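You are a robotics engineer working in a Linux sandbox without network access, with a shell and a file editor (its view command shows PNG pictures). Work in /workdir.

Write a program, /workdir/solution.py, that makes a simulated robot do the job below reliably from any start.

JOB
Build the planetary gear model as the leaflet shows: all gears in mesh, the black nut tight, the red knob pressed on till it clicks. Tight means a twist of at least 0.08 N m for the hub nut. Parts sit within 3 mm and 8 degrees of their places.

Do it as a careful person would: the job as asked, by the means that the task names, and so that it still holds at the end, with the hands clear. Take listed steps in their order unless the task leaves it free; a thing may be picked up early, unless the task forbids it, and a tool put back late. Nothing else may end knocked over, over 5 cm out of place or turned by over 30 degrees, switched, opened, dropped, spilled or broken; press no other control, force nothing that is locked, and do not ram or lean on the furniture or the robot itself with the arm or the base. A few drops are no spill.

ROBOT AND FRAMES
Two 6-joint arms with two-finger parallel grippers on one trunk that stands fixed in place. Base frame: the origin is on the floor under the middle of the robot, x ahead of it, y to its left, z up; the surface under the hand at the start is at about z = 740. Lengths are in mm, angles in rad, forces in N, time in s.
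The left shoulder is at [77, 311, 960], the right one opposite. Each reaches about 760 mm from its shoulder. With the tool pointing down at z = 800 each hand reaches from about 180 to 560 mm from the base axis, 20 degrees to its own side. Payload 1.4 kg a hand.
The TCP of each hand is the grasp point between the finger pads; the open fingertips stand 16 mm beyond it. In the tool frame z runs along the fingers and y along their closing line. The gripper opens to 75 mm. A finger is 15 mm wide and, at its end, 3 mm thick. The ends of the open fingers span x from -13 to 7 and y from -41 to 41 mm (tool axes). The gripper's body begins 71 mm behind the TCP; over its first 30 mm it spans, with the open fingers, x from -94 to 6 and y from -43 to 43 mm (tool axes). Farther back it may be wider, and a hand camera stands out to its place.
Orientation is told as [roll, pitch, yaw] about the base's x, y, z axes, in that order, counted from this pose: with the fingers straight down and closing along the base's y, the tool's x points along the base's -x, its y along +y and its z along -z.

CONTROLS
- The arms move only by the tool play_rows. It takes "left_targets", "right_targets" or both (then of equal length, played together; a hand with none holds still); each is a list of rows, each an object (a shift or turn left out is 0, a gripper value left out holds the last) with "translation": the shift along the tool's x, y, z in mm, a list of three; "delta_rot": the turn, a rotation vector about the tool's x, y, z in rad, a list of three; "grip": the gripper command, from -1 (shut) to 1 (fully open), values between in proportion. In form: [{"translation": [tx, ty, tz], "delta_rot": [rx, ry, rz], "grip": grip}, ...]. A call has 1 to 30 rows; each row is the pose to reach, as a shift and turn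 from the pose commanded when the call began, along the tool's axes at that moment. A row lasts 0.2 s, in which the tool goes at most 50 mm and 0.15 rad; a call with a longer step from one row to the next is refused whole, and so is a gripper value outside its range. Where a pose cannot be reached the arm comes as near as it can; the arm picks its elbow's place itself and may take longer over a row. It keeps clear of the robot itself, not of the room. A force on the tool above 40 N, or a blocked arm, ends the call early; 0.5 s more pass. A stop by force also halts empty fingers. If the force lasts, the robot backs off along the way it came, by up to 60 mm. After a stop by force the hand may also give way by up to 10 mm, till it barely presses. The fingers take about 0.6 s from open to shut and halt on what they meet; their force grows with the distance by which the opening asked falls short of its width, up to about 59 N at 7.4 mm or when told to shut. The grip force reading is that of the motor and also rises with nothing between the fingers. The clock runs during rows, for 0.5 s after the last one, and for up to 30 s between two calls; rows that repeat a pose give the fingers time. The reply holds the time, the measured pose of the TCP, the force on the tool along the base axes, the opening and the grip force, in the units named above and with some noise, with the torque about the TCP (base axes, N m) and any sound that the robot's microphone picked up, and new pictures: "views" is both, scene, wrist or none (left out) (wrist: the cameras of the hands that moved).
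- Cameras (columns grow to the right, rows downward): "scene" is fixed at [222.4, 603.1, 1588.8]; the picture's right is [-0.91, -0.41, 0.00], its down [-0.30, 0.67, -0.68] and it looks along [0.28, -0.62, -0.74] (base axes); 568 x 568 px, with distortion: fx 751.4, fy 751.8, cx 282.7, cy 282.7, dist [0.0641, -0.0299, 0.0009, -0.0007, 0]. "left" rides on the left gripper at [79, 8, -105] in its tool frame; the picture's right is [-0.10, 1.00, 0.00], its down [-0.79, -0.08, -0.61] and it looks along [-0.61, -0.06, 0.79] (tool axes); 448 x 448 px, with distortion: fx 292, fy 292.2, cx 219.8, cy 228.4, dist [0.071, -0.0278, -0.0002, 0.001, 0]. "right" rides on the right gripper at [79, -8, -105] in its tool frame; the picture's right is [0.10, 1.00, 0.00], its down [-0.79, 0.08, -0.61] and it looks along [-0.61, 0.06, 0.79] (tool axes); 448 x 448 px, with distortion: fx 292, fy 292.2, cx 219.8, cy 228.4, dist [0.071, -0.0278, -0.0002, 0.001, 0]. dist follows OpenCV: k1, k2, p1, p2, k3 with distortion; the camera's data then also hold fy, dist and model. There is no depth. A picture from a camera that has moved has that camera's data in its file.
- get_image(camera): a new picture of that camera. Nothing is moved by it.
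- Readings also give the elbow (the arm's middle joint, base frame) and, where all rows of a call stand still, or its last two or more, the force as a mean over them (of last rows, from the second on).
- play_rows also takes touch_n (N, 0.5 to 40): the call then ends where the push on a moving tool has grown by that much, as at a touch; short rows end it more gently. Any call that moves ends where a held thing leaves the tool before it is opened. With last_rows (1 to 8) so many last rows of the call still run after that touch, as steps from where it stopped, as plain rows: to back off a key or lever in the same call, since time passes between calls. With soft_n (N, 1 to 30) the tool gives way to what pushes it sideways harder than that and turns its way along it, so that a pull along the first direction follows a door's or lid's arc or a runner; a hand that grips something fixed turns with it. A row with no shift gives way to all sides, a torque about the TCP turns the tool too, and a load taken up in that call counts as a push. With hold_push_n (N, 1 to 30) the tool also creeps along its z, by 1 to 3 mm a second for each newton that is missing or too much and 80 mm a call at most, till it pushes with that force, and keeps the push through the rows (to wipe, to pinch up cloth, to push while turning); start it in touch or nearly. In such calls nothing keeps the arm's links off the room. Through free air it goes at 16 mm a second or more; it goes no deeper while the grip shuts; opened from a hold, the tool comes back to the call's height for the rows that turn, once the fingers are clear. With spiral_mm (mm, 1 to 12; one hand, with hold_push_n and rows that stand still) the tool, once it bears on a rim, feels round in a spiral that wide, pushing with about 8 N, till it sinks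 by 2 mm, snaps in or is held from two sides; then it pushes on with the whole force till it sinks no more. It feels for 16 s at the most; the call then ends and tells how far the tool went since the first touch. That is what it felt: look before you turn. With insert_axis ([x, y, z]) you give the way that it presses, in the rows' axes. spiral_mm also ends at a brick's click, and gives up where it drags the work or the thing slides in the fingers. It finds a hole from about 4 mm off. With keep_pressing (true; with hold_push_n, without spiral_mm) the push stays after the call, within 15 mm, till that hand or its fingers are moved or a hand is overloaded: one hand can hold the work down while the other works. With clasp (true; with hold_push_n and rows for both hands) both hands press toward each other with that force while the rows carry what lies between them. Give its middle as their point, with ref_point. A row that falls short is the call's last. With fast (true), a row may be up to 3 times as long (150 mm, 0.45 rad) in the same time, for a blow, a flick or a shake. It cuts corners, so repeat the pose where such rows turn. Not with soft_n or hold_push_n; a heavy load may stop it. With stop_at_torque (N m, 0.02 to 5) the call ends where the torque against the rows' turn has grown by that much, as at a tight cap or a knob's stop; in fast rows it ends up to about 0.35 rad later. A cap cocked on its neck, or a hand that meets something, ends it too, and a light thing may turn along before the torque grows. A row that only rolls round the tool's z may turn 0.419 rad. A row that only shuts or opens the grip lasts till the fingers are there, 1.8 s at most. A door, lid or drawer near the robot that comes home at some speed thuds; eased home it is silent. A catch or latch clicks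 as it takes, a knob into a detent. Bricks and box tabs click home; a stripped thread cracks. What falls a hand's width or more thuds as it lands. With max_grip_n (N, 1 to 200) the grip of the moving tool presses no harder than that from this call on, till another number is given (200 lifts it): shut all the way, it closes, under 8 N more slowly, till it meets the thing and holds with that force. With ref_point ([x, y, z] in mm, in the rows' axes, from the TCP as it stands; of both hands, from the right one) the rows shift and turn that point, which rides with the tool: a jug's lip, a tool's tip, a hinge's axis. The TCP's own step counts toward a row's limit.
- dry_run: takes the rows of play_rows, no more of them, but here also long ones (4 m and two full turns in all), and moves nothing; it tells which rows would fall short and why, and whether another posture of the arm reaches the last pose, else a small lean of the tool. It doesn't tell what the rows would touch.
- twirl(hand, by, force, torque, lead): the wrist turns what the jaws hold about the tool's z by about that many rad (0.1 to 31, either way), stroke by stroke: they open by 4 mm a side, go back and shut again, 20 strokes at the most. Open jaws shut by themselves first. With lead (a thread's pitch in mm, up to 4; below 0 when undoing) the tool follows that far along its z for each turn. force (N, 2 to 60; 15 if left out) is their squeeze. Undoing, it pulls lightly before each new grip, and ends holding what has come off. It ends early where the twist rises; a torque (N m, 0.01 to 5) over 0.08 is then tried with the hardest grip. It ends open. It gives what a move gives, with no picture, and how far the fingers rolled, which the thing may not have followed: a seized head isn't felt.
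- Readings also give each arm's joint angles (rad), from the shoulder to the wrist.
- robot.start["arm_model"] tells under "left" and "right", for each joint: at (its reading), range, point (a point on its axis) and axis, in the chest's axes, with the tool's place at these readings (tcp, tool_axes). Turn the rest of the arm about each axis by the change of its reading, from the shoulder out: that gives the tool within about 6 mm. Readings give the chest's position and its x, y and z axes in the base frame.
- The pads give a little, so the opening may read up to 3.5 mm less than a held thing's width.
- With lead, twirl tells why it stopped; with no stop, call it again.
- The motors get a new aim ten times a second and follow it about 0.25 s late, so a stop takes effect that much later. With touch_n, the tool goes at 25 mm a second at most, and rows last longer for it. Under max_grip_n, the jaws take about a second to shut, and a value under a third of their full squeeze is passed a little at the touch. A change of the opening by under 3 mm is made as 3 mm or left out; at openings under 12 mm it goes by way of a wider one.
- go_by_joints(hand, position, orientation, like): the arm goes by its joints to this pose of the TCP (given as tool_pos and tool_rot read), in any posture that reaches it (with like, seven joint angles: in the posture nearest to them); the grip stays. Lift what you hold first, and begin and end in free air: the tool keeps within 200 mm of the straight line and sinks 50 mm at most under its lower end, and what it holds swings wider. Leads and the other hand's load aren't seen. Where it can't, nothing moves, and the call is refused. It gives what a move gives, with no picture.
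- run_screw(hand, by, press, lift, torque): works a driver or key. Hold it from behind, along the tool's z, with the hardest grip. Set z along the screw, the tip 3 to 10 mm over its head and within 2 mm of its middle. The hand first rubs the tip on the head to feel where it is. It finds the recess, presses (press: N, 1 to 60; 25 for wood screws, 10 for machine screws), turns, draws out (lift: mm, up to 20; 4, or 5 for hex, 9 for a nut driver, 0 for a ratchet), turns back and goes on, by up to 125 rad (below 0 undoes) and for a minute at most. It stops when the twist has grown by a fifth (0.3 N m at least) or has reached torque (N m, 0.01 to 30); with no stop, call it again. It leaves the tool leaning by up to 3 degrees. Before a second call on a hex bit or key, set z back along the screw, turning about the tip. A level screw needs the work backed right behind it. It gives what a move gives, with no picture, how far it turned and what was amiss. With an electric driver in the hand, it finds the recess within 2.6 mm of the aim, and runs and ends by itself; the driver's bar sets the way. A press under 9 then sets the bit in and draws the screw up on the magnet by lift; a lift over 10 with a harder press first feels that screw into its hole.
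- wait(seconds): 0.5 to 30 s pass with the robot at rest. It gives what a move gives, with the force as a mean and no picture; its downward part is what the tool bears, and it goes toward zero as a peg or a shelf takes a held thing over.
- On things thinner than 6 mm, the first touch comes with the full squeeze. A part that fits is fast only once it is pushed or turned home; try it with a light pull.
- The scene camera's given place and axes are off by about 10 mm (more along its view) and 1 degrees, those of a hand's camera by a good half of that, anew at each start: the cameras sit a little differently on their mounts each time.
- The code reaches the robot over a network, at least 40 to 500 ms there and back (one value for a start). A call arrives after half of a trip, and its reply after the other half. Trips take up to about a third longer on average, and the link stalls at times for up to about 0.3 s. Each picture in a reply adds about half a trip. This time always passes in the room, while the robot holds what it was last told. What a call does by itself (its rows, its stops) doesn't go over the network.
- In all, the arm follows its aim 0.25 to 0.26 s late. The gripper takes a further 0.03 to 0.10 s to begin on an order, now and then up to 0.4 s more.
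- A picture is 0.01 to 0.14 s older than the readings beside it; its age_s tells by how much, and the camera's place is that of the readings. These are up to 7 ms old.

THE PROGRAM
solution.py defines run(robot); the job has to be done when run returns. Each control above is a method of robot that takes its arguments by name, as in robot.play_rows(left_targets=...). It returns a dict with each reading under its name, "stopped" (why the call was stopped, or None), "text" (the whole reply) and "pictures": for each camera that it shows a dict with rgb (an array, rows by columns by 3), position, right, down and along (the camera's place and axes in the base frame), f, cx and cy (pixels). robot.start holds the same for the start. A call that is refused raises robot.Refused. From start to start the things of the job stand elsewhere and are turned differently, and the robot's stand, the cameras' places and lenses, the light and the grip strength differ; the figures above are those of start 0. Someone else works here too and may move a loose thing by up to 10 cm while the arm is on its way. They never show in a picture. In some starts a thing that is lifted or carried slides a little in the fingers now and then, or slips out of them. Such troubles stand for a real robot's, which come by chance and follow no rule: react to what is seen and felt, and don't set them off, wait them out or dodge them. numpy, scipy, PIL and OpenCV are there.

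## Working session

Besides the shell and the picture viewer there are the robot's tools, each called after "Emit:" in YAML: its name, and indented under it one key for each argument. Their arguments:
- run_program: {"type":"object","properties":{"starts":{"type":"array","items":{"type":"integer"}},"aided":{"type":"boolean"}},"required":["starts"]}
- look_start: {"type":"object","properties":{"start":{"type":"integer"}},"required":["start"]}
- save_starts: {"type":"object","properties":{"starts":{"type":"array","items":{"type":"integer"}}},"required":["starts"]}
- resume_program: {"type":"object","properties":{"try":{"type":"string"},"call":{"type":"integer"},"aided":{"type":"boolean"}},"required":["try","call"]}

Start 0 reads:
time: 0.0
left_tool_pos: [266.0, 456.2, 957.2]
left_tool_rot: [-0.009, 0.014, 0.012]
left_ft_force: [0.6, -0.4, 0.1]
left_torque: [0.0, 0.04, 0.01]
left_opening: 75.0
left_gripper_force: 0.0
left_joint angles: [-0.56, 0.106, 0.0, 1.806, 1.244, 1.571, -0.548]
left_elbow: [101.0, 326.1, 1222.2]
right_tool_pos: [303.4, -133.9, 957.8]
right_tool_rot: [0.014, 0.005, 0.016]
right_ft_force: [0.3, -0.3, -0.7]
right_torque: [0.04, -0.02, -0.03]
right_opening: 75.0
right_gripper_force: 0.0
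right_joint angles: [0.518, 0.23, 0.0, 1.656, 1.253, 1.557, 0.503]
right_elbow: [130.1, -260.0, 1216.8]
chest position: [-0.0, 0.0, 960.2]
chest axes: [[1.0, 0.0, 0.0], [0.0, 1.0, 0.0], [0.0, 0.0, 1.0]]
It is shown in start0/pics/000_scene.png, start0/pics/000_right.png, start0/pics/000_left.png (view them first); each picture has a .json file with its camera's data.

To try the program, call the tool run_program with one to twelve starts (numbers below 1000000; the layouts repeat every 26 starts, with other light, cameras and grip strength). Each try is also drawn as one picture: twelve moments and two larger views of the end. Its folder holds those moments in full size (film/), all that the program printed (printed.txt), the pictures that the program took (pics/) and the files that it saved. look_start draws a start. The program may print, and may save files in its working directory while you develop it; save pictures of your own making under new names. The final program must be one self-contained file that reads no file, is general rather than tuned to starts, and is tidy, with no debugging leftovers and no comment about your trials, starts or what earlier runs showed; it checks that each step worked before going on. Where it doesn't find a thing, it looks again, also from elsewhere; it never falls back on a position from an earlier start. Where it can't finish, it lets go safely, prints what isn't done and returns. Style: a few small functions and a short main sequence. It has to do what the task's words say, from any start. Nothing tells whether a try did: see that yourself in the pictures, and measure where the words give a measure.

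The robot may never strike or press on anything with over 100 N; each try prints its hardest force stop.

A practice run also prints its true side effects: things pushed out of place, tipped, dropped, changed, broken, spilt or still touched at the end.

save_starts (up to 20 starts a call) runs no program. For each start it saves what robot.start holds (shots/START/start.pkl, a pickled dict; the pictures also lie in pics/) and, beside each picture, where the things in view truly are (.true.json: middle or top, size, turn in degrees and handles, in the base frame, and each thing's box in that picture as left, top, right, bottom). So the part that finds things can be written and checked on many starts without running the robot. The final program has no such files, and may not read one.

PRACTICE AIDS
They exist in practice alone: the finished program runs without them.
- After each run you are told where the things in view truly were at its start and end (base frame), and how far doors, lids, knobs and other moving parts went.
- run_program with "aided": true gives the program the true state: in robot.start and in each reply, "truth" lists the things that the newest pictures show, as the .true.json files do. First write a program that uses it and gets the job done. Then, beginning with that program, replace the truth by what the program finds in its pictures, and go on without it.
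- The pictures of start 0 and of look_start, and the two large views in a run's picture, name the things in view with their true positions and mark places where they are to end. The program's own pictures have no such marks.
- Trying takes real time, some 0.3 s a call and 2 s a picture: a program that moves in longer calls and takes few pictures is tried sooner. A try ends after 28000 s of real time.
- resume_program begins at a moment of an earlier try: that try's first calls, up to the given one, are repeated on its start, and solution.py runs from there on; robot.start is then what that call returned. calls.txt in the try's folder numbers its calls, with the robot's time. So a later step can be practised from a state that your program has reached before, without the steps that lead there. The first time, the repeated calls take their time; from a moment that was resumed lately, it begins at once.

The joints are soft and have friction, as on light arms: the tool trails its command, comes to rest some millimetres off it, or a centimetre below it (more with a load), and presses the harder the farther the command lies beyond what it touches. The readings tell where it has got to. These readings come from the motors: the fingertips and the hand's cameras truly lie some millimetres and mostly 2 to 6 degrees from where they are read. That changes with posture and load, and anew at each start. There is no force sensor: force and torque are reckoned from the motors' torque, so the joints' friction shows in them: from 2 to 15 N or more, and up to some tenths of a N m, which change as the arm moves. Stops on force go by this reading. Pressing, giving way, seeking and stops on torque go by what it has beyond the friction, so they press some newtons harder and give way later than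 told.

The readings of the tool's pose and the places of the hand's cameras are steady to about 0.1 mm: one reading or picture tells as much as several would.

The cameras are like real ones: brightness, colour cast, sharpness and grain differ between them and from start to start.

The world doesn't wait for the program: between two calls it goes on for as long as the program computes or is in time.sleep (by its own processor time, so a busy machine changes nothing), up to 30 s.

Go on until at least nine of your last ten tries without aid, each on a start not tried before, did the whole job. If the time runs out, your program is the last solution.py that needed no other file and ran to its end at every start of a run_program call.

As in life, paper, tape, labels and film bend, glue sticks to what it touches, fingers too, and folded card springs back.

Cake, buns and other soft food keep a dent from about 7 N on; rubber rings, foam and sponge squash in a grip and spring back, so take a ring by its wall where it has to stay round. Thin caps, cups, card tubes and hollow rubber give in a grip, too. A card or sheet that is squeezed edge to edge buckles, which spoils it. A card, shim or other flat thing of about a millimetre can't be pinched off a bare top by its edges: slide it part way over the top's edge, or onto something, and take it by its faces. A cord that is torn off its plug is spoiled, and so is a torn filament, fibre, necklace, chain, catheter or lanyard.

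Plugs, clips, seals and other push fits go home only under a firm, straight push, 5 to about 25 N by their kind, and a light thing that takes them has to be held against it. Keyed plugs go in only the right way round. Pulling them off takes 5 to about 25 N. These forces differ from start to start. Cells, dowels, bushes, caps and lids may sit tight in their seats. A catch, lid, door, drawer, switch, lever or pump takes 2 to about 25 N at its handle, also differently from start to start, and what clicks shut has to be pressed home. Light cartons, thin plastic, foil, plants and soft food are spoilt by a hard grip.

```bash
cd /workdir; ls -laR . | head -50; cat start0/pics/*.json; nproc; free -g; python3 --version; pip list 2>/dev/null
```

```text
.:
total 16
drwxr-xr-x  4 agent agent 4096 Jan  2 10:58 .
drwxr-xr-x 22 root  root  4096 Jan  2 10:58 ..
drwxr-xr-x  2 agent agent 4096 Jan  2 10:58 pics
drwxr-xr-x  3 agent agent 4096 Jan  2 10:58 start0

./pics:
total 8
drwxr-xr-x 2 agent agent 4096 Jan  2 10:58 .
drwxr-xr-x 4 agent agent 4096 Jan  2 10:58 ..

./start0:
total 12
drwxr-xr-x 3 agent agent 4096 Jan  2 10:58 .
drwxr-xr-x 4 agent agent 4096 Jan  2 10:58 ..
drwxr-xr-x 2 agent agent 4096 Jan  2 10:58 pics

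./start0/pics:
total 944
drwxr-xr-x 2 agent agent   4096 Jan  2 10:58 .
drwxr-xr-x 3 agent agent   4096 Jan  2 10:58 ..
-rw-r--r-- 1 agent agent    274 Jan  1  1970 000_left.json
-rw-r--r-- 1 agent agent 241269 Jan  1  1970 000_left.png
-rw-r--r-- 1 agent agent    274 Jan  1  1970 000_right.json
-rw-r--r-- 1 agent agent 266226 Jan  1  1970 000_right.png
-rw-r--r-- 1 agent agent    276 Jan  1  1970 000_scene.json
-rw-r--r-- 1 agent agent 435837 Jan  1  1970 000_scene.png
{"position": [188.8, 462.6, 1060.8], "right": [0.0856, 0.9963, -0.0101], "down": [0.7977, -0.0624, 0.5998], "along": [0.597, -0.0594, -0.8001], "f": 292.0, "cx": 219.8, "cy": 228.4, "fy": 292.2, "dist": [0.071, -0.0278, -0.0002, 0.001, 0], "model": "radial", "age_s": 0.127}{"position": [223.3, -143.0, 1063.2], "right": [-0.1121, 0.9936, 0.0141], "down": [0.7905, 0.0806, 0.6071], "along": [0.6021, 0.0792, -0.7945], "f": 292.0, "cx": 219.8, "cy": 228.4, "fy": 292.2, "dist": [0.071, -0.0278, -0.0002, 0.001, 0], "model": "radial", "age_s": 0.109}{"position": [222.4, 603.1, 1588.8], "right": [-0.9118, -0.4107, 0.0], "down": [-0.3025, 0.6715, -0.6765], "along": [0.2778, -0.6168, -0.7365], "f": 751.4, "cx": 282.7, "cy": 282.7, "fy": 751.8, "dist": [0.0641, -0.0299, 0.0009, -0.0007, 0], "model": "radial", "age_s": 0.126}2
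               total        used        free      shared  buff/cache   available
Mem:               3           0           3           0           0           3
Swap:              0           0           0
Python 3.13.15
```

View /workdir/start0/pics/000_scene.png

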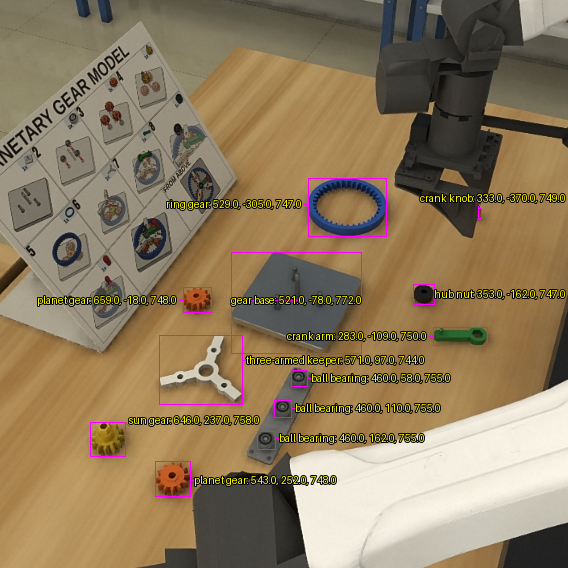

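View /workdir/start0/pics/000_right.png

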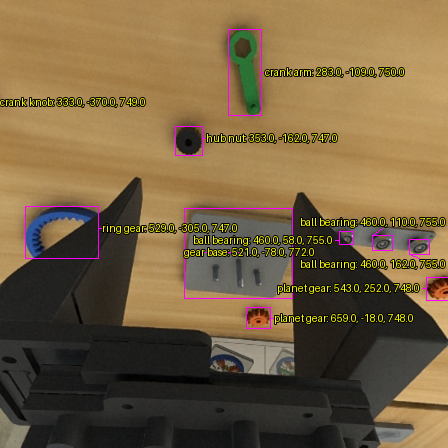

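View /workdir/start0/pics/000_left.png

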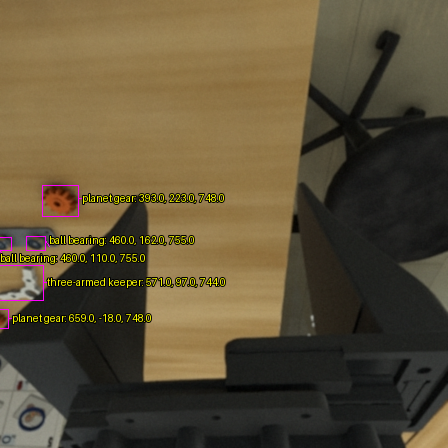

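Emit:
save_starts:
  starts: [0,1,2,3,4,5,6,7,8,9,10,11,12]

```text
shots/0: start.pkl, pics/000_scene.true.json, pics/000_right.true.json, pics/000_left.true.json
shots/1: start.pkl, pics/000_scene.true.json, pics/000_right.true.json, pics/000_left.true.json
shots/2: start.pkl, pics/000_scene.true.json, pics/000_right.true.json, pics/000_left.true.json
shots/3: start.pkl, pics/000_scene.true.json, pics/000_right.true.json, pics/000_left.true.json
shots/4: start.pkl, pics/000_scene.true.json, pics/000_right.true.json, pics/000_left.true.json
shots/5: start.pkl, pics/000_scene.true.json, pics/000_right.true.json, pics/000_left.true.json
shots/6: start.pkl, pics/000_scene.true.json, pics/000_right.true.json, pics/000_left.true.json
shots/7: start.pkl, pics/000_scene.true.json, pics/000_right.true.json, pics/000_left.true.json
shots/8: start.pkl, pics/000_scene.true.json, pics/000_right.true.json, pics/000_left.true.json
shots/9: start.pkl, pics/000_scene.true.json, pics/000_right.true.json, pics/000_left.true.json
shots/10: start.pkl, pics/000_scene.true.json, pics/000_right.true.json, pics/000_left.true.json
shots/11: start.pkl, pics/000_scene.true.json, pics/000_right.true.json, pics/000_left.true.json
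shots/12: start.pkl, pics/000_scene.true.json, pics/000_right.true.json, pics/000_left.true.json
```

Emit:
look_start:
  start: 1

```text
time: 0.0
left_tool_pos: [282.7, 432.8, 990.3]
left_tool_rot: [0.005, 0.012, 0.016]
left_ft_force: [0.6, -0.1, 0.8]
left_torque: [0.04, 0.03, 0.04]
left_opening: 75.0
left_gripper_force: 0.0
left_joint angles: [-0.457, 0.106, 0.0, 1.674, 1.37, 1.581, -0.442]
left_elbow: [103.0, 321.1, 1223.0]
right_tool_pos: [352.2, -249.6, 957.2]
right_tool_rot: [-0.016, -0.004, 0.007]
right_ft_force: [-0.2, 0.5, 0.6]
right_torque: [-0.01, -0.06, 0.01]
right_opening: 75.0
right_gripper_force: 0.0
right_joint angles: [0.159, 0.26, 0.0, 1.621, 1.26, 1.588, 0.15]
right_elbow: [147.0, -285.8, 1214.9]
chest position: [-0.1, 0.1, 959.8]
chest axes: [[1.0, 0.0, 0.0], [0.0, 1.0, 0.0], [0.0, 0.0, 1.0]]
pictures: runs/002_start1/pics/000_scene.png, runs/002_start1/pics/000_right.png, runs/002_start1/pics/000_left.png
```

```bash
cd /workdir; ls -R shots/0; cat shots/0/pics/000_scene.true.json; echo; python3 -c "
import pickle
s=pickle.load(open('shots/0/start.pkl','rb'))
for k,v in s.items():
    if k=='pictures':
        for c,p in v.items(): print(c,{a:(b if a!='rgb' else b.shape) for a,b in p.items()})
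    else: print(k,':',v)
"
```

```text
shots/0:
pics
start.pkl

shots/0/pics:
000_left.json
000_left.png
000_left.true.json
000_right.json
000_right.png
000_right.true.json
000_scene.json
000_scene.png
000_scene.true.json
{"time_s": 0.0, "things": [{"name": "gear base", "centre": [521.0, -78.0, 772.0], "size": [150.0, 150.0, 64.0], "yaw": 89.0, "tilt": 0, "foot_top_z": [740.0, 804.0], "box": [231, 252, 361, 353]}, {"name": "ball bearing", "centre": [460.0, 162.0, 755.0], "size": [21.0, 21.0, 7.0], "yaw": -90.0, "tilt": 0, "foot_top_z": [752.0, 759.0], "box": [257, 431, 275, 449]}, {"name": "planet gear", "centre": [659.0, -18.0, 748.0], "size": [40.0, 40.0, 16.0], "yaw": -6.0, "tilt": 0, "foot_top_z": [740.0, 755.0], "box": [183, 287, 211, 312]}, {"name": "ball bearing", "centre": [460.0, 110.0, 755.0], "size": [21.0, 21.0, 7.0], "yaw": -90.0, "tilt": 0, "foot_top_z": [752.0, 759.0], "box": [274, 400, 291, 417]}, {"name": "planet gear", "centre": [393.0, 223.0, 748.0], "size": [40.0, 40.0, 16.0], "yaw": -34.0, "tilt": 0, "foot_top_z": [740.0, 755.0]}, {"name": "ball bearing", "centre": [460.0, 58.0, 755.0], "size": [21.0, 21.0, 7.0], "yaw": -90.0, "tilt": 0, "foot_top_z": [752.0, 759.0], "box": [291, 370, 307, 386]}, {"name": "planet gear", "centre": [543.0, 252.0, 748.0], "size": [40.0, 40.0, 16.0], "yaw": 46.0, "tilt": 0, "foot_top_z": [740.0, 755.0], "box": [155, 461, 190, 496]}, {"name": "sun gear", "centre": [646.0, 237.0, 758.0], "size": [41.0, 41.0, 37.0], "yaw": 27.0, "tilt": 0, "foot_top_z": [740.0, 777.0], "box": [90, 422, 125, 456]}, {"name": "ring gear", "centre": [529.0, -305.0, 747.0], "size": [129.0, 129.0, 15.0], "yaw": -88.0, "tilt": 0, "foot_top_z": [740.0, 755.0], "box": [308, 178, 386, 236]}, {"name": "three-armed keeper", "centre": [571.0, 97.0, 744.0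], "size": [116.0, 100.0, 9.0], "yaw": 71.0, "tilt": 0, "foot_top_z": [740.0, 749.0], "box": [159, 335, 242, 404]}, {"name": "crank arm", "centre": [283.0, -109.0, 750.0], "size": [73.0, 23.0, 20.0], "yaw": 23.0, "tilt": 0, "foot_top_z": [740.0, 760.0], "box": [433, 327, 487, 345]}, {"name": "hub nut", "centre": [353.0, -162.0, 747.0], "size": [27.0, 28.0, 15.0], "yaw": 11.0, "tilt": 0, "foot_top_z": [740.0, 755.0], "box": [413, 284, 434, 304]}, {"name": "crank knob", "centre": [333.0, -370.0, 749.0], "size": [18.0, 19.0, 26.0], "yaw": -165.0, "tilt": 90, "foot_top_z": [740.0, 758.0], "box": [478, 208, 481, 218]}]}
stopped : None
text : time: 0.0
left_tool_pos: [266.0, 456.2, 957.2]
left_tool_rot: [-0.009, 0.014, 0.012]
left_ft_force: [0.6, -0.4, 0.1]
left_torque: [0.0, 0.04, 0.01]
left_opening: 75.0
left_gripper_force: 0.0
left_joint angles: [-0.56, 0.106, 0.0, 1.806, 1.244, 1.571, -0.548]
left_elbow: [101.0, 326.1, 1222.2]
right_tool_pos: [303.4, -133.9, 957.8]
right_tool_rot: [0.014, 0.005, 0.016]
right_ft_force: [0.3, -0.3, -0.7]
right_torque: [0.04, -0.02, -0.03]
right_opening: 75.0
right_gripper_force: 0.0
right_joint angles: [0.518, 0.23, 0.0, 1.656, 1.253, 1.557, 0.503]
right_elbow: [130.1, -260.0, 1216.8]
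chest position: [-0.0, 0.0, 960.2]
chest axes: [[1.0, 0.0, 0.0], [0.0, 1.0, 0.0], [0.0, 0.0, 1.0]]
time : 0.0
left_tool_pos : [266.0, 456.2, 957.2]
left_tool_rot : [-0.009, 0.014, 0.012]
left_ft_force : [0.6, -0.4, 0.1]
left_torque : [0.0, 0.04, 0.01]
left_opening : 75.0
left_gripper_force : 0.0
left_joint angles : [-0.56, 0.106, 0.0, 1.806, 1.244, 1.571, -0.548]
left_elbow : [101.0, 326.1, 1222.2]
right_tool_pos : [303.4, -133.9, 957.8]
right_tool_rot : [0.014, 0.005, 0.016]
right_ft_force : [0.3, -0.3, -0.7]
right_torque : [0.04, -0.02, -0.03]
right_opening : 75.0
right_gripper_force : 0.0
right_joint angles : [0.518, 0.23, 0.0, 1.656, 1.253, 1.557, 0.503]
right_elbow : [130.1, -260.0, 1216.8]
chest position : [-0.0, 0.0, 960.2]
chest axes : [[1.0, 0.0, 0.0], [0.0, 1.0, 0.0], [0.0, 0.0, 1.0]]
scene {'position': array([ 222.4,  603.1, 1588.8]), 'right': array([-0.9118, -0.4107,  0.    ]), 'down': array([-0.3025,  0.6715, -0.6765]), 'along': array([ 0.2778, -0.6168, -0.7365]), 'f': 751.4, 'cx': 282.7, 'cy': 282.7, 'fy': 751.8, 'dist': array([ 0.0641, -0.0299,  0.0009, -0.0007,  0.    ]), 'model': 'radial', 'age_s': 0.126, 'rgb': (568, 568, 3)}
right {'position': array([ 223.3, -143. , 1063.2]), 'right': array([-0.1121,  0.9936,  0.0141]), 'down': array([0.7905, 0.0806, 0.6071]), 'along': array([ 0.6021,  0.0792, -0.7945]), 'f': 292.0, 'cx': 219.8, 'cy': 228.4, 'fy': 292.2, 'dist': array([ 0.071 , -0.0278, -0.0002,  0.001 ,  0.    ]), 'model': 'radial', 'age_s': 0.109, 'rgb': (448, 448, 3)}
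left {'position': array([ 188.8,  462.6, 1060.8]), 'right': array([ 0.0856,  0.9963, -0.0101]), 'down': array([ 0.7977, -0.0624,  0.5998]), 'along': array([ 0.597 , -0.0594, -0.8001]), 'f': 292.0, 'cx': 219.8, 'cy': 228.4, 'fy': 292.2, 'dist': array([ 0.071 , -0.0278, -0.0002,  0.001 ,  0.    ]), 'model': 'radial', 'age_s': 0.127, 'rgb': (448, 448, 3)}
arm_model : {'left': {'at': [-0.55973, 0.10681, 0.0, 1.80711, 1.24442, 1.57132, -0.54751], 'range': [[-2.58309, 3.01942], [-1.53589, 2.05949], [0.0, 0.0], [0.03491, 3.05433], [-1.53589, 1.53589], [0.03491, 3.10669], [-2.05949, 2.05949]], 'point': [[60.0, 300.0, -40.9], [77.0, 310.6, 0.0], [77.0, 310.6, 0.0], [100.8, 325.5, 262.5], [313.4, 458.8, 236.6], [345.8, 479.1, 162.0], [311.9, 457.8, 127.3]], 'axis': [[0.0, 0.0, -1.0], [-0.531, 0.8474, 0.0], [0.0, 0.0, 0.0], [-0.531, 0.8474, 0.0], [-0.531, 0.8474, 0.0], [0.8473, 0.5309, -0.0166], [0.0144, 0.0084, 0.9999]], 'slides': [False, False, False, False, False, False, False], 'tcp': [266.0, 456.2, -3.0], 'tool_axes': [[-0.9998, -0.0122, 0.0145], [-0.0123, 0.9999, -0.0082], [-0.0144, -0.0084, -0.9999]]}, 'right': {'at': [0.51836, 0.23038, 0.0, 1.65632, 1.25315, 1.55596, 0.50335], 'range': [[-2.58309, 3.01942], [-1.53589, 2.05949], [0.0, 0.0], [0.03491, 3.05433], [-1.53589, 1.53589], [0.03491, 3.10669], [-2.05949, 2.05949]], 'point': [[60.0, -300.0, -40.9], [77.4, -290.1, 0.0], [77.4, -290.1, 0.0], [129.7, -260.2, 257.0], [348.2, -135.6, 238.0], [382.6, -116.0, 164.0], [348.1, -135.1, 128.7]], 'axis': [[0.0, 0.0, 1.0], [-0.4955, 0.8686, 0.0], [0.0, 0.0, 0.0], [-0.4955, 0.8686, 0.0], [-0.4955, 0.8686, 0.0], [-0.8686, -0.4955, -0.0018], [-0.0058, 0.0138, -0.9999]], 'slides': [False, False, False, False, False, False, False], 'tcp': [303.4, -133.9, -2.1], 'tool_axes': [[-0.9999, -0.0151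, 0.0056], [-0.015, 0.9998, 0.0138], [-0.0058, 0.0138, -0.9999]]}}
```

View /workdir/runs/002_start1/pics/000_scene.png

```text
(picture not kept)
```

Emit:
save_starts:
  starts: [13,14,15,16,17,18,19,20,21,22,23,24,25]

```text
shots/13: start.pkl, pics/000_scene.true.json, pics/000_right.true.json, pics/000_left.true.json
shots/14: start.pkl, pics/000_scene.true.json, pics/000_right.true.json, pics/000_left.true.json
shots/15: start.pkl, pics/000_scene.true.json, pics/000_right.true.json, pics/000_left.true.json
shots/16: start.pkl, pics/000_scene.true.json, pics/000_right.true.json, pics/000_left.true.json
shots/17: start.pkl, pics/000_scene.true.json, pics/000_right.true.json, pics/000_left.true.json
shots/18: start.pkl, pics/000_scene.true.json, pics/000_right.true.json, pics/000_left.true.json
shots/19: start.pkl, pics/000_scene.true.json, pics/000_right.true.json, pics/000_left.true.json
shots/20: start.pkl, pics/000_scene.true.json, pics/000_right.true.json, pics/000_left.true.json
shots/21: start.pkl, pics/000_scene.true.json, pics/000_right.true.json, pics/000_left.true.json
shots/22: start.pkl, pics/000_scene.true.json, pics/000_right.true.json, pics/000_left.true.json
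shots/23: start.pkl, pics/000_scene.true.json, pics/000_right.true.json, pics/000_left.true.json
shots/24: start.pkl, pics/000_scene.true.json, pics/000_right.true.json, pics/000_left.true.json
shots/25: start.pkl, pics/000_scene.true.json, pics/000_right.true.json, pics/000_left.true.json
```

```bash
cd /workdir; python3 -c "
import json,pickle
for s in range(26):
    t=json.load(open(f'shots/{s}/pics/000_scene.true.json'))['things']
    st=pickle.load(open(f'shots/{s}/start.pkl','rb'))
    print(s, 'L',st['left_tool_pos'],'R',st['right_tool_pos'], 'cam', st['pictures']['scene']['position'], st['chest position'])
    print('   ', '; '.join(f\"{x['name'].split()[0][:5]}{x['name'].split()[-1][:1]} {x['centre'][0]:.0f},{x['centre'][1]:.0f},{x['centre'][2]:.0f} y{x['yaw']:.0f} t{x['tilt']}\" for x in sorted(t,key=lambda x:x['name'])))
"
```

```text
0 L [266.0, 456.2, 957.2] R [303.4, -133.9, 957.8] cam [ 222.4  603.1 1588.8] [-0.0, 0.0, 960.2]
    ballb 460,162,755 y-90 t0; ballb 460,110,755 y-90 t0; ballb 460,58,755 y-90 t0; cranka 283,-109,750 y23 t0; crankk 333,-370,749 y-165 t90; gearb 521,-78,772 y89 t0; hubn 353,-162,747 y11 t0; planeg 659,-18,748 y-6 t0; planeg 393,223,748 y-34 t0; planeg 543,252,748 y46 t0; ringg 529,-305,747 y-88 t0; sung 646,237,758 y27 t0; threek 571,97,744 y71 t0
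1 L [282.7, 432.8, 990.3] R [352.2, -249.6, 957.2] cam [ 187.3  606.9 1642.1] [-0.1, 0.1, 959.8]
    ballb 460,112,755 y-90 t0; ballb 460,60,755 y-90 t0; ballb 460,8,755 y-90 t0; cranka 712,-482,750 y15 t0; crankk 528,-121,749 y139 t90; gearb 354,-185,772 y-160 t0; hubn 625,-170,747 y130 t0; planeg 630,-82,748 y90 t0; planeg 559,204,748 y-173 t0; planeg 369,7,748 y-162 t0; ringg 587,-298,747 y30 t0; sung 363,162,758 y169 t0; threek 601,50,744 y107 t0
2 L [281.8, 438.0, 955.4] R [318.5, -234.4, 979.1] cam [  50.3  464.7 1655.6] [0.1, 0.2, 960.1]
    ballb 460,162,755 y-90 t0; ballb 460,126,752 y-92 t21; ballb 467,79,748 y-84 t0; cranka 488,-113,750 y100 t0; crankk 499,-275,749 y172 t90; gearb 355,-198,772 y115 t0; hubn 631,-384,747 y114 t0; planeg 382,20,748 y52 t0; planeg 670,-52,748 y-171 t0; planeg 533,59,748 y7 t0; ringg 619,-185,747 y-19 t0; sung 455,-27,758 y113 t0; threek 636,127,744 y83 t0
3 L [333.8, 207.9, 956.6] R [269.7, -52.3, 956.9] cam [ 245.2 -656.3 1393.6] [-0.3, -0.2, 959.9]
    ballb 466,299,752 y-85 t23; ballb 460,260,755 y-90 t0; ballb 460,208,755 y-90 t0; cranka 534,27,750 y146 t0; crankk 370,-220,749 y-80 t90; gearb 327,45,772 y162 t0; hubn 400,-107,747 y124 t0; planeg 563,365,748 y-8 t0; planeg 632,412,748 y4 t0; planeg 621,-34,748 y80 t0; ringg 613,-176,747 y17 t0; sung 623,125,758 y-141 t0; threek 551,241,744 y87 t0
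4 L [329.8, 214.3, 980.1] R [323.7, -82.8, 957.5] cam [  78.6 1138.5 1142.7] [0.2, 0.1, 959.9]
    ballb 460,262,755 y-90 t0; ballb 460,210,755 y-90 t0; ballb 460,158,755 y-90 t0; cranka 331,-108,750 y126 t0; crankk 531,-187,749 y102 t90; gearb 562,-8,772 y146 t0; hubn 573,-232,747 y-178 t0; planeg 357,170,748 y-108 t0; planeg 331,267,748 y-103 t0; planeg 407,11,748 y-66 t0; ringg 448,-363,747 y-157 t0; sung 507,316,758 y-112 t0; threek 638,257,744 y90 t0
5 L [290.4, 414.9, 955.2] R [310.2, -241.6, 957.2] cam [ 279.5   -2.5 1834. ] [-0.1, -0.1, 960.0]
    ballb 460,162,755 y-90 t0; ballb 460,110,755 y-90 t0; ballb 460,58,755 y-90 t0; cranka 535,-126,750 y179 t0; crankk 555,-172,749 y-110 t90; gearb 388,-272,772 y85 t0; hubn 440,-386,747 y-98 t0; planeg 366,120,748 y-129 t0; planeg 411,230,748 y-111 t0; planeg 390,-134,748 y-164 t0; ringg 708,-388,747 y29 t0; sung 284,87,758 y94 t0; threek 612,133,744 y105 t0
6 L [254.1, 475.7, 985.2] R [253.0, -99.0, 1008.8] cam [ 345.5  715.5 1522.2] [-0.1, 0.0, 960.0]
    ballb 515,248,752 y-90 t23; ballb 510,210,755 y-90 t0; ballb 510,158,755 y-90 t0; cranka 461,-198,750 y-149 t0; crankk 585,-334,749 y-163 t90; gearb 635,28,772 y0 t0; hubn 473,3,747 y-32 t0; planeg 683,175,748 y-73 t0; planeg 566,270,748 y-92 t0; planeg 410,-3,748 y54 t0; ringg 627,-191,747 y-165 t0; sung 384,95,758 y-4 t0; threek 691,280,744 y91 t0
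7 L [333.9, 210.8, 956.6] R [291.9, -415.2, 954.4] cam [ 117.6  859.6 1806.7] [-0.1, -0.0, 959.9]
    ballb 460,312,755 y-90 t0; ballb 460,260,755 y-90 t0; ballb 460,208,755 y-90 t0; cranka 467,-209,750 y153 t0; crankk 376,-89,749 y131 t90; gearb 629,42,772 y-79 t0; hubn 472,-96,747 y-174 t0; planeg 605,414,748 y-142 t0; planeg 341,80,748 y36 t0; planeg 574,178,748 y-83 t0; ringg 639,-178,747 y-94 t0; sung 447,100,758 y-31 t0; threek 560,292,744 y61 t0
8 L [286.0, 420.2, 985.1] R [307.1, -252.3, 979.2] cam [ 324.1 -907.1 1063.6] [-0.1, -0.1, 960.1]
    ballb 460,112,755 y-90 t0; ballb 460,60,755 y-90 t0; ballb 460,8,755 y-90 t0; cranka 377,-229,750 y-40 t0; crankk 417,-438,749 y122 t90; gearb 529,-158,772 y-18 t0; hubn 451,-290,747 y-155 t0; planeg 386,59,748 y172 t0; planeg 502,239,748 y125 t0; planeg 685,-23,748 y74 t0; ringg 587,-361,747 y-1 t0; sung 365,-68,758 y110 t0; threek 560,109,744 y75 t0
9 L [280.5, 436.0, 954.5] R [365.8, -259.5, 957.7] cam [ 193.6 -654.4 1443.1] [-0.1, -0.0, 960.0]
    ballb 460,162,755 y-90 t0; ballb 460,110,755 y-90 t0; ballb 460,58,755 y-90 t0; cranka 616,-194,750 y1 t0; crankk 421,-347,749 y88 t90; gearb 607,-52,772 y-13 t0; hubn 422,-127,747 y164 t0; planeg 353,239,748 y-137 t0; planeg 424,-11,748 y-24 t0; planeg 453,-225,748 y61 t0; ringg 578,-320,747 y-71 t0; sung 292,20,758 y48 t0; threek 660,161,744 y84 t0
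10 L [255.4, 473.8, 1012.5] R [308.7, -124.7, 957.9] cam [  43.8  424.8 1653.6] [-0.0, -0.0, 959.9]
    ballb 460,212,755 y-90 t0; ballb 460,160,755 y-90 t0; ballb 458,122,752 y-88 t24; cranka 508,-217,750 y-100 t0; crankk 399,-290,749 y-49 t90; gearb 386,-43,772 y106 t0; hubn 575,-209,747 y107 t0; planeg 511,231,748 y78 t0; planeg 538,-58,748 y-12 t0; planeg 752,192,748 y-100 t0; ringg 612,-309,747 y3 t0; sung 370,165,758 y-7 t0; threek 611,179,744 y90 t0
11 L [278.6, 444.7, 1014.2] R [302.6, -141.7, 957.6] cam [ 286.6 -783.3 1412.6] [0.1, -0.1, 960.1]
    ballb 460,112,755 y-90 t0; ballb 460,60,755 y-90 t0; ballb 460,8,755 y-90 t0; cranka 374,-392,750 y118 t0; crankk 436,-360,749 y-171 t90; gearb 591,-135,772 y130 t0; hubn 378,-154,747 y-117 t0; planeg 352,59,748 y-162 t0; planeg 340,-51,748 y67 t0; planeg 519,190,748 y-179 t0; ringg 581,-375,747 y-71 t0; sung 730,121,758 y72 t0; threek 602,80,744 y90 t0
12 L [338.2, 257.2, 983.4] R [301.0, -398.7, 953.2] cam [  93.1  960.6 1671. ] [0.1, 0.2, 960.2]
    ballb 460,312,755 y-90 t0; ballb 460,260,755 y-90 t0; ballb 460,208,755 y-93 t0; cranka 525,-288,750 y63 t0; crankk 442,-10,749 y-137 t90; gearb 587,63,772 y6 t0; hubn 410,-174,747 y-3 t0; planeg 597,216,748 y-171 t0; planeg 323,230,748 y-169 t0; planeg 528,204,748 y-19 t0; ringg 549,-124,747 y-98 t0; sung 381,81,758 y138 t0; threek 549,372,744 y102 t0
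13 L [344.9, 191.4, 956.9] R [354.7, -475.7, 956.1] cam [ 245.6  812.8 1074.4] [0.1, 0.2, 960.0]
    ballb 461,198,752 y-91 t24; ballb 460,160,755 y-90 t0; ballb 460,108,755 y-90 t0; cranka 674,-38,750 y117 t0; crankk 385,-83,749 y-11 t90; gearb 527,-44,772 y-77 t0; hubn 492,-205,747 y99 t0; planeg 321,-42,748 y35 t0; planeg 650,125,748 y-104 t0; planeg 451,290,748 y-165 t0; ringg 432,-333,747 y-161 t0; sung 658,310,758 y-56 t0; threek 544,190,744 y87 t0
14 L [300.7, 139.5, 1020.5] R [313.9, -110.9, 957.4] cam [  80.2  637.1 1407.3] [0.1, -0.1, 960.1]
    ballb 460,212,755 y-90 t0; ballb 460,160,755 y-90 t0; ballb 460,108,755 y-90 t0; cranka 645,-308,750 y-116 t0; crankk 427,-237,749 y110 t90; gearb 602,-103,772 y35 t0; hubn 374,26,747 y-96 t0; planeg 413,288,748 y172 t0; planeg 402,-176,748 y-102 t0; planeg 427,-46,748 y115 t0; ringg 436,-373,747 y31 t0; sung 305,62,758 y-19 t0; threek 624,262,744 y109 t0
15 L [279.1, 568.6, 957.9] R [285.1, -422.0, 955.3] cam [  93.7 -450.8 1646.1] [0.1, -0.0, 959.9]
    ballb 460,312,755 y-90 t0; ballb 460,260,755 y-90 t0; ballb 460,208,755 y-90 t0; cranka 381,-135,750 y-169 t0; crankk 525,-224,749 y-174 t90; gearb 330,13,772 y-133 t0; hubn 551,-49,747 y133 t0; planeg 349,341,748 y-35 t0; planeg 768,349,748 y148 t0; planeg 303,184,748 y-161 t0; ringg 646,-175,747 y-1 t0; sung 625,376,758 y-161 t0; threek 581,221,744 y99 t0
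16 L [306.4, 135.0, 958.3] R [345.0, -193.2, 957.0] cam [ 176.9  869.8 1560.4] [0.2, -0.1, 959.9]
    ballb 460,112,755 y-90 t0; ballb 460,60,755 y-90 t0; ballb 460,8,755 y-90 t0; cranka 392,-473,750 y-154 t0; crankk 415,-200,749 y149 t90; gearb 551,-186,772 y-93 t0; hubn 383,-322,747 y169 t0; planeg 353,-98,748 y114 t0; planeg 674,-78,748 y41 t0; planeg 646,188,748 y150 t0; ringg 627,-426,747 y79 t0; sung 516,201,758 y-43 t0; threek 566,53,744 y89 t0
17 L [282.7, 437.2, 1004.8] R [332.1, -210.6, 957.3] cam [ 211.2  553.6 1622. ] [-0.1, -0.1, 960.0]
    ballb 460,162,755 y-91 t0; ballb 460,110,755 y-90 t0; ballb 460,58,755 y-90 t0; cranka 611,-403,750 y-115 t0; crankk 501,-314,749 y101 t90; gearb 356,-206,772 y-2 t0; hubn 323,48,747 y57 t0; planeg 761,208,748 y-29 t0; planeg 681,-45,748 y145 t0; planeg 391,138,748 y72 t0; ringg 559,-147,747 y0 t0; sung 534,19,758 y-148 t0; threek 542,150,744 y86 t0
18 L [282.9, 177.0, 999.8] R [290.6, -414.0, 953.0] cam [ 229.   699.8 1530.7] [-0.0, -0.2, 960.1]
    ballb 510,262,755 y-90 t0; ballb 510,210,755 y-90 t0; ballb 510,158,755 y-90 t0; cranka 305,-160,750 y-3 t0; crankk 486,52,749 y47 t90; gearb 455,-80,772 y-69 t0; hubn 521,-254,747 y-102 t0; planeg 419,102,748 y34 t0; planeg 547,97,748 y-172 t0; planeg 713,410,748 y154 t0; ringg 695,-100,747 y-91 t0; sung 634,21,758 y-14 t0; threek 658,234,744 y67 t0
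19 L [281.3, 436.3, 1010.1] R [238.4, -484.0, 1001.7] cam [ 233.6 -773.4 1522.9] [0.3, 0.1, 960.0]
    ballb 460,112,755 y-90 t0; ballb 460,60,755 y-90 t0; ballb 460,8,755 y-90 t0; cranka 385,-200,750 y122 t0; crankk 489,-398,749 y-114 t90; gearb 539,-188,772 y30 t0; hubn 460,-50,747 y18 t0; planeg 401,237,748 y103 t0; planeg 645,258,748 y115 t0; ringg 614,-469,747 y-84 t0; sung 734,200,758 y147 t0; threek 617,59,744 y122 t0
20 L [283.9, 429.1, 958.0] R [364.7, -213.3, 957.9] cam [ 162.4  123.1 1756.8] [-0.1, -0.0, 959.9]
    ballb 460,162,755 y-90 t0; ballb 460,110,755 y-90 t0; ballb 460,58,755 y-90 t0; cranka 416,-203,750 y16 t0; crankk 362,-361,749 y82 t90; gearb 428,-72,772 y83 t0; hubn 433,-377,747 y49 t0; planeg 750,173,748 y-104 t0; planeg 684,-49,748 y-112 t0; planeg 624,-153,748 y97 t0; ringg 569,-274,747 y69 t0; sung 596,229,758 y-68 t0; threek 599,102,744 y120 t0
21 L [322.6, 90.4, 959.4] R [316.7, -232.8, 957.7] cam [ 269.6  645.8 1401.1] [0.0, 0.1, 960.0]
    ballb 460,112,755 y-90 t0; ballb 460,59,755 y-85 t0; ballb 456,-6,752 y-89 t22; cranka 525,-474,750 y155 t0; crankk 644,-313,749 y63 t90; gearb 317,-180,772 y-160 t0; hubn 292,-389,747 y88 t0; planeg 664,-91,748 y-66 t0; planeg 390,203,748 y31 t0; planeg 498,-173,748 y-156 t0; ringg 514,-291,747 y-79 t0; sung 314,-26,758 y99 t0; threek 628,141,744 y75 t0
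22 L [326.4, 225.0, 1007.2] R [318.6, -87.8, 958.4] cam [  60.4  852.9 1719. ] [0.0, -0.0, 960.0]
    ballb 460,262,755 y-90 t0; ballb 460,210,755 y-90 t0; ballb 460,158,755 y-90 t0; cranka 541,40,750 y90 t0; crankk 514,-126,749 y-163 t90; gearb 401,51,772 y97 t0; hubn 555,-270,747 y-101 t0; planeg 662,160,748 y63 t0; planeg 600,35,748 y-167 t0; planeg 668,21,748 y-107 t0; ringg 633,-110,747 y-164 t0; sung 402,224,758 y-128 t0; threek 605,279,744 y98 t0
23 L [279.5, 183.0, 1021.8] R [313.8, -104.4, 957.2] cam [ 109.2  596.  1494.2] [-0.1, -0.0, 960.1]
    ballb 460,212,755 y-90 t0; ballb 460,160,755 y-90 t0; ballb 460,108,755 y-90 t0; cranka 333,-104,750 y157 t0; crankk 420,-95,749 y94 t90; gearb 525,-2,772 y-94 t0; hubn 442,-151,747 y145 t0; planeg 641,289,748 y125 t0; planeg 688,0,748 y-124 t0; planeg 335,113,748 y-63 t0; ringg 576,-231,747 y62 t0; sung 501,326,758 y127 t0; threek 598,174,744 y92 t0
24 L [351.9, 177.5, 956.8] R [256.7, -90.9, 1015.6] cam [ 134.5  930.9 1618.7] [-0.1, 0.1, 960.1]
    ballb 460,212,755 y-90 t0; ballb 460,160,755 y-90 t0; ballb 460,108,755 y-90 t0; cranka 355,-156,750 y90 t0; crankk 468,-342,749 y-108 t90; gearb 569,-79,772 y-79 t0; hubn 446,-4,747 y155 t0; planeg 326,76,748 y-79 t0; planeg 427,-119,748 y48 t0; planeg 500,277,748 y69 t0; ringg 586,-350,747 y-62 t0; sung 580,67,758 y-3 t0; threek 647,221,744 y50 t0
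25 L [282.4, 430.1, 956.2] R [329.2, -220.8, 955.4] cam [  38.9  354.1 1677. ] [0.1, -0.0, 959.9]
    ballb 460,112,755 y-90 t0; ballb 460,60,755 y-90 t0; ballb 460,8,755 y-90 t0; cranka 564,-360,750 y9 t0; crankk 445,-190,749 y-29 t90; gearb 581,-114,772 y-84 t0; hubn 285,-218,747 y156 t0; planeg 609,31,748 y54 t0; planeg 344,-28,748 y151 t0; planeg 669,-273,748 y158 t0; ringg 651,-479,747 y10 t0; sung 473,-254,758 y-158 t0; threek 567,167,744 y82 t0
```

```bash
cd /workdir; mkdir -p view; python3 -c "
import pickle, numpy as np
from PIL import Image
for k in range(3):
    ims=[]
    for s in range(k*9,min(26,k*9+9)):
        st=pickle.load(open(f'shots/{s}/start.pkl','rb'))
        ims.append(st['pictures']['scene']['rgb'])
    while len(ims)<9: ims.append(np.zeros_like(ims[0]))
    M=np.vstack([np.hstack(ims[i*3:i*3+3]) for i in range(3)])
    Image.fromarray(M).save(f'view/scenes{k}.png')
"
```

```text
(no output)
```

View /workdir/view/scenes0.png

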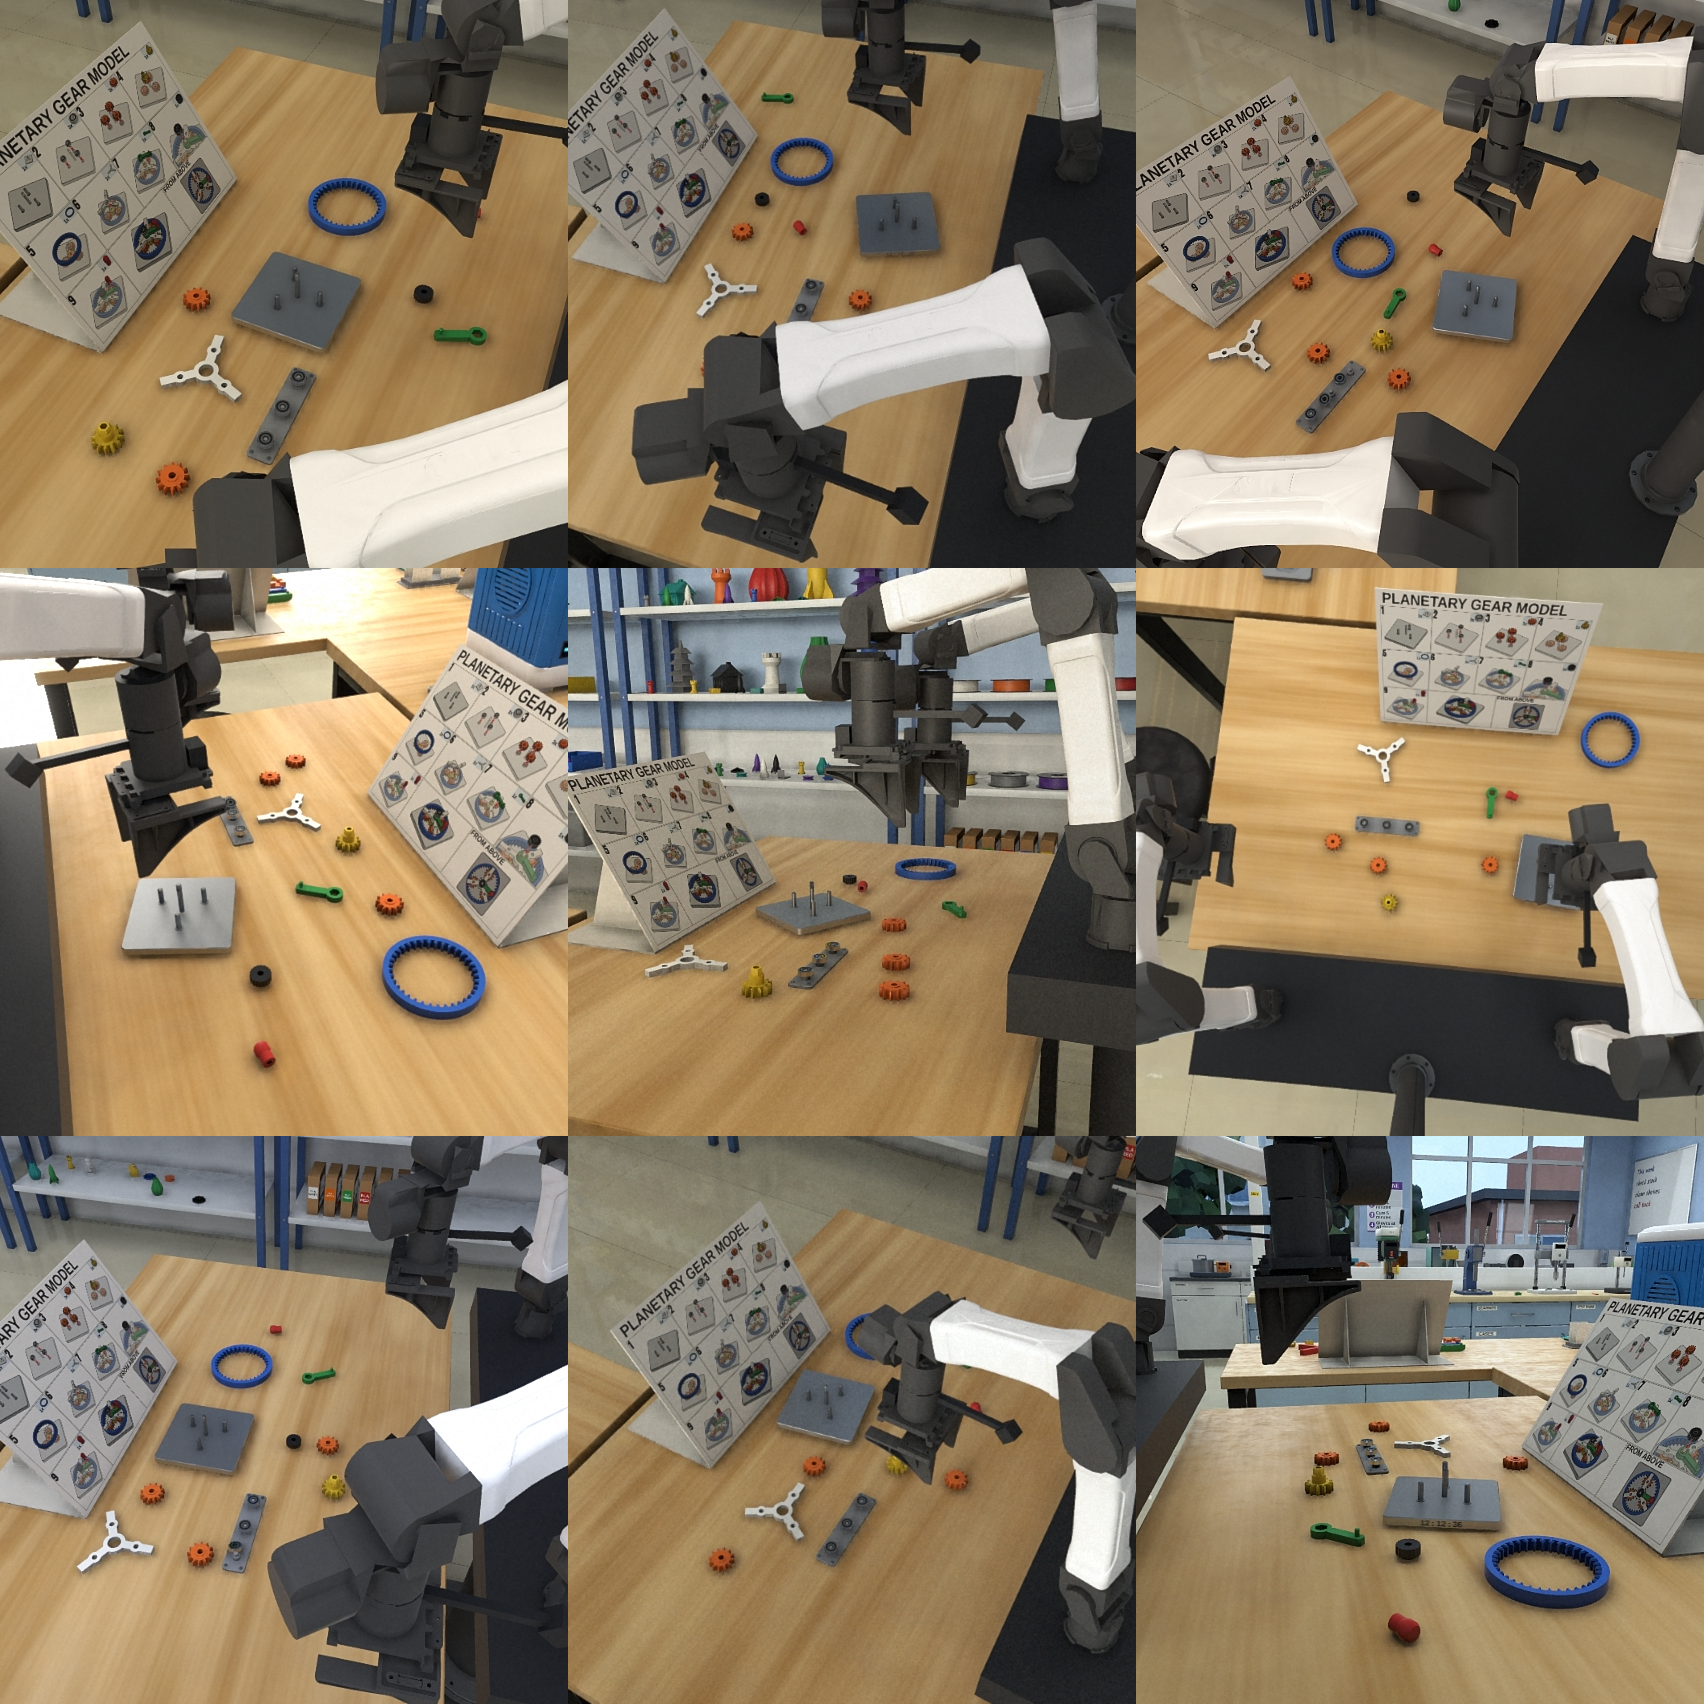

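```bash
cd /workdir; cat > solution.py <<'EOF'
import numpy as np, pickle, time
from scipy.spatial.transform import Rotation as Rot
R0=np.diag([-1.,1,-1])
def rmat(rpy): return Rot.from_euler('xyz',rpy).as_matrix()@R0
class Arm:
    def __init__(s,robot,side):
        s.r=robot; s.side=side; s.last=robot.start
        s.p=np.array(robot.start[side+'_tool_pos']); s.R=rmat(robot.start[side+'_tool_rot']); s.grip=1.0
    def go(s,p,R,grip=None,views='none',hold=1,step=40,**kw):
        p=np.array(p,float)
        d=s.R.T@(p-s.p); rv=Rot.from_matrix(s.R.T@R).as_rotvec()
        n=max(1,int(np.ceil(max(np.linalg.norm(d)/step,np.linalg.norm(rv)/0.14))))
        if grip is not None: s.grip=grip
        rows=[dict(translation=list(d*k/n),delta_rot=list(rv*k/n),grip=s.grip) for k in list(range(1,n+1))+[n]*hold]
        o=s.r.play_rows(**{s.side+'_targets':rows},views=views,**kw)
        s.p=p; s.R=R; s.last=o
        print('go',s.side,p,np.round(Rot.from_matrix(R@R0.T).as_euler('xyz'),3),'->',o[s.side+'_tool_pos'],o[s.side+'_tool_rot'],o[s.side+'_ft_force'],o['stopped'],o['time'])
        return o
def run(robot):
    print(robot.start['text'])
    print([m for m in dir(robot) if not m.startswith('_')])
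    r=Arm(robot,'right'); l=Arm(robot,'left')
    o=r.go([500,-100,980],rmat([0,-0.7,0]),views='wrist'); print(o['text']); print(o.keys())
    r.go([620,-100,960],rmat([0,-0.7,0]),views='wrist')
    r.go([640,-160,940],rmat([0,-0.8,0]),views='wrist')
    r.go([640,-40,940],rmat([0,-0.8,0]),views='wrist')
    r.go([640,-160,880],rmat([0,-0.8,0]),views='wrist')
    r.go([640,-40,880],rmat([0,-0.8,0]),views='both')
    r.go([500,-100,950],rmat([0,0,0]),views='wrist')
    r.go([521,-78,850],rmat([0,0,0]),views='wrist')
    r.go([521,-78,830],rmat([0,0,0]),views='wrist')
EOF
```

```text
(no output)
```

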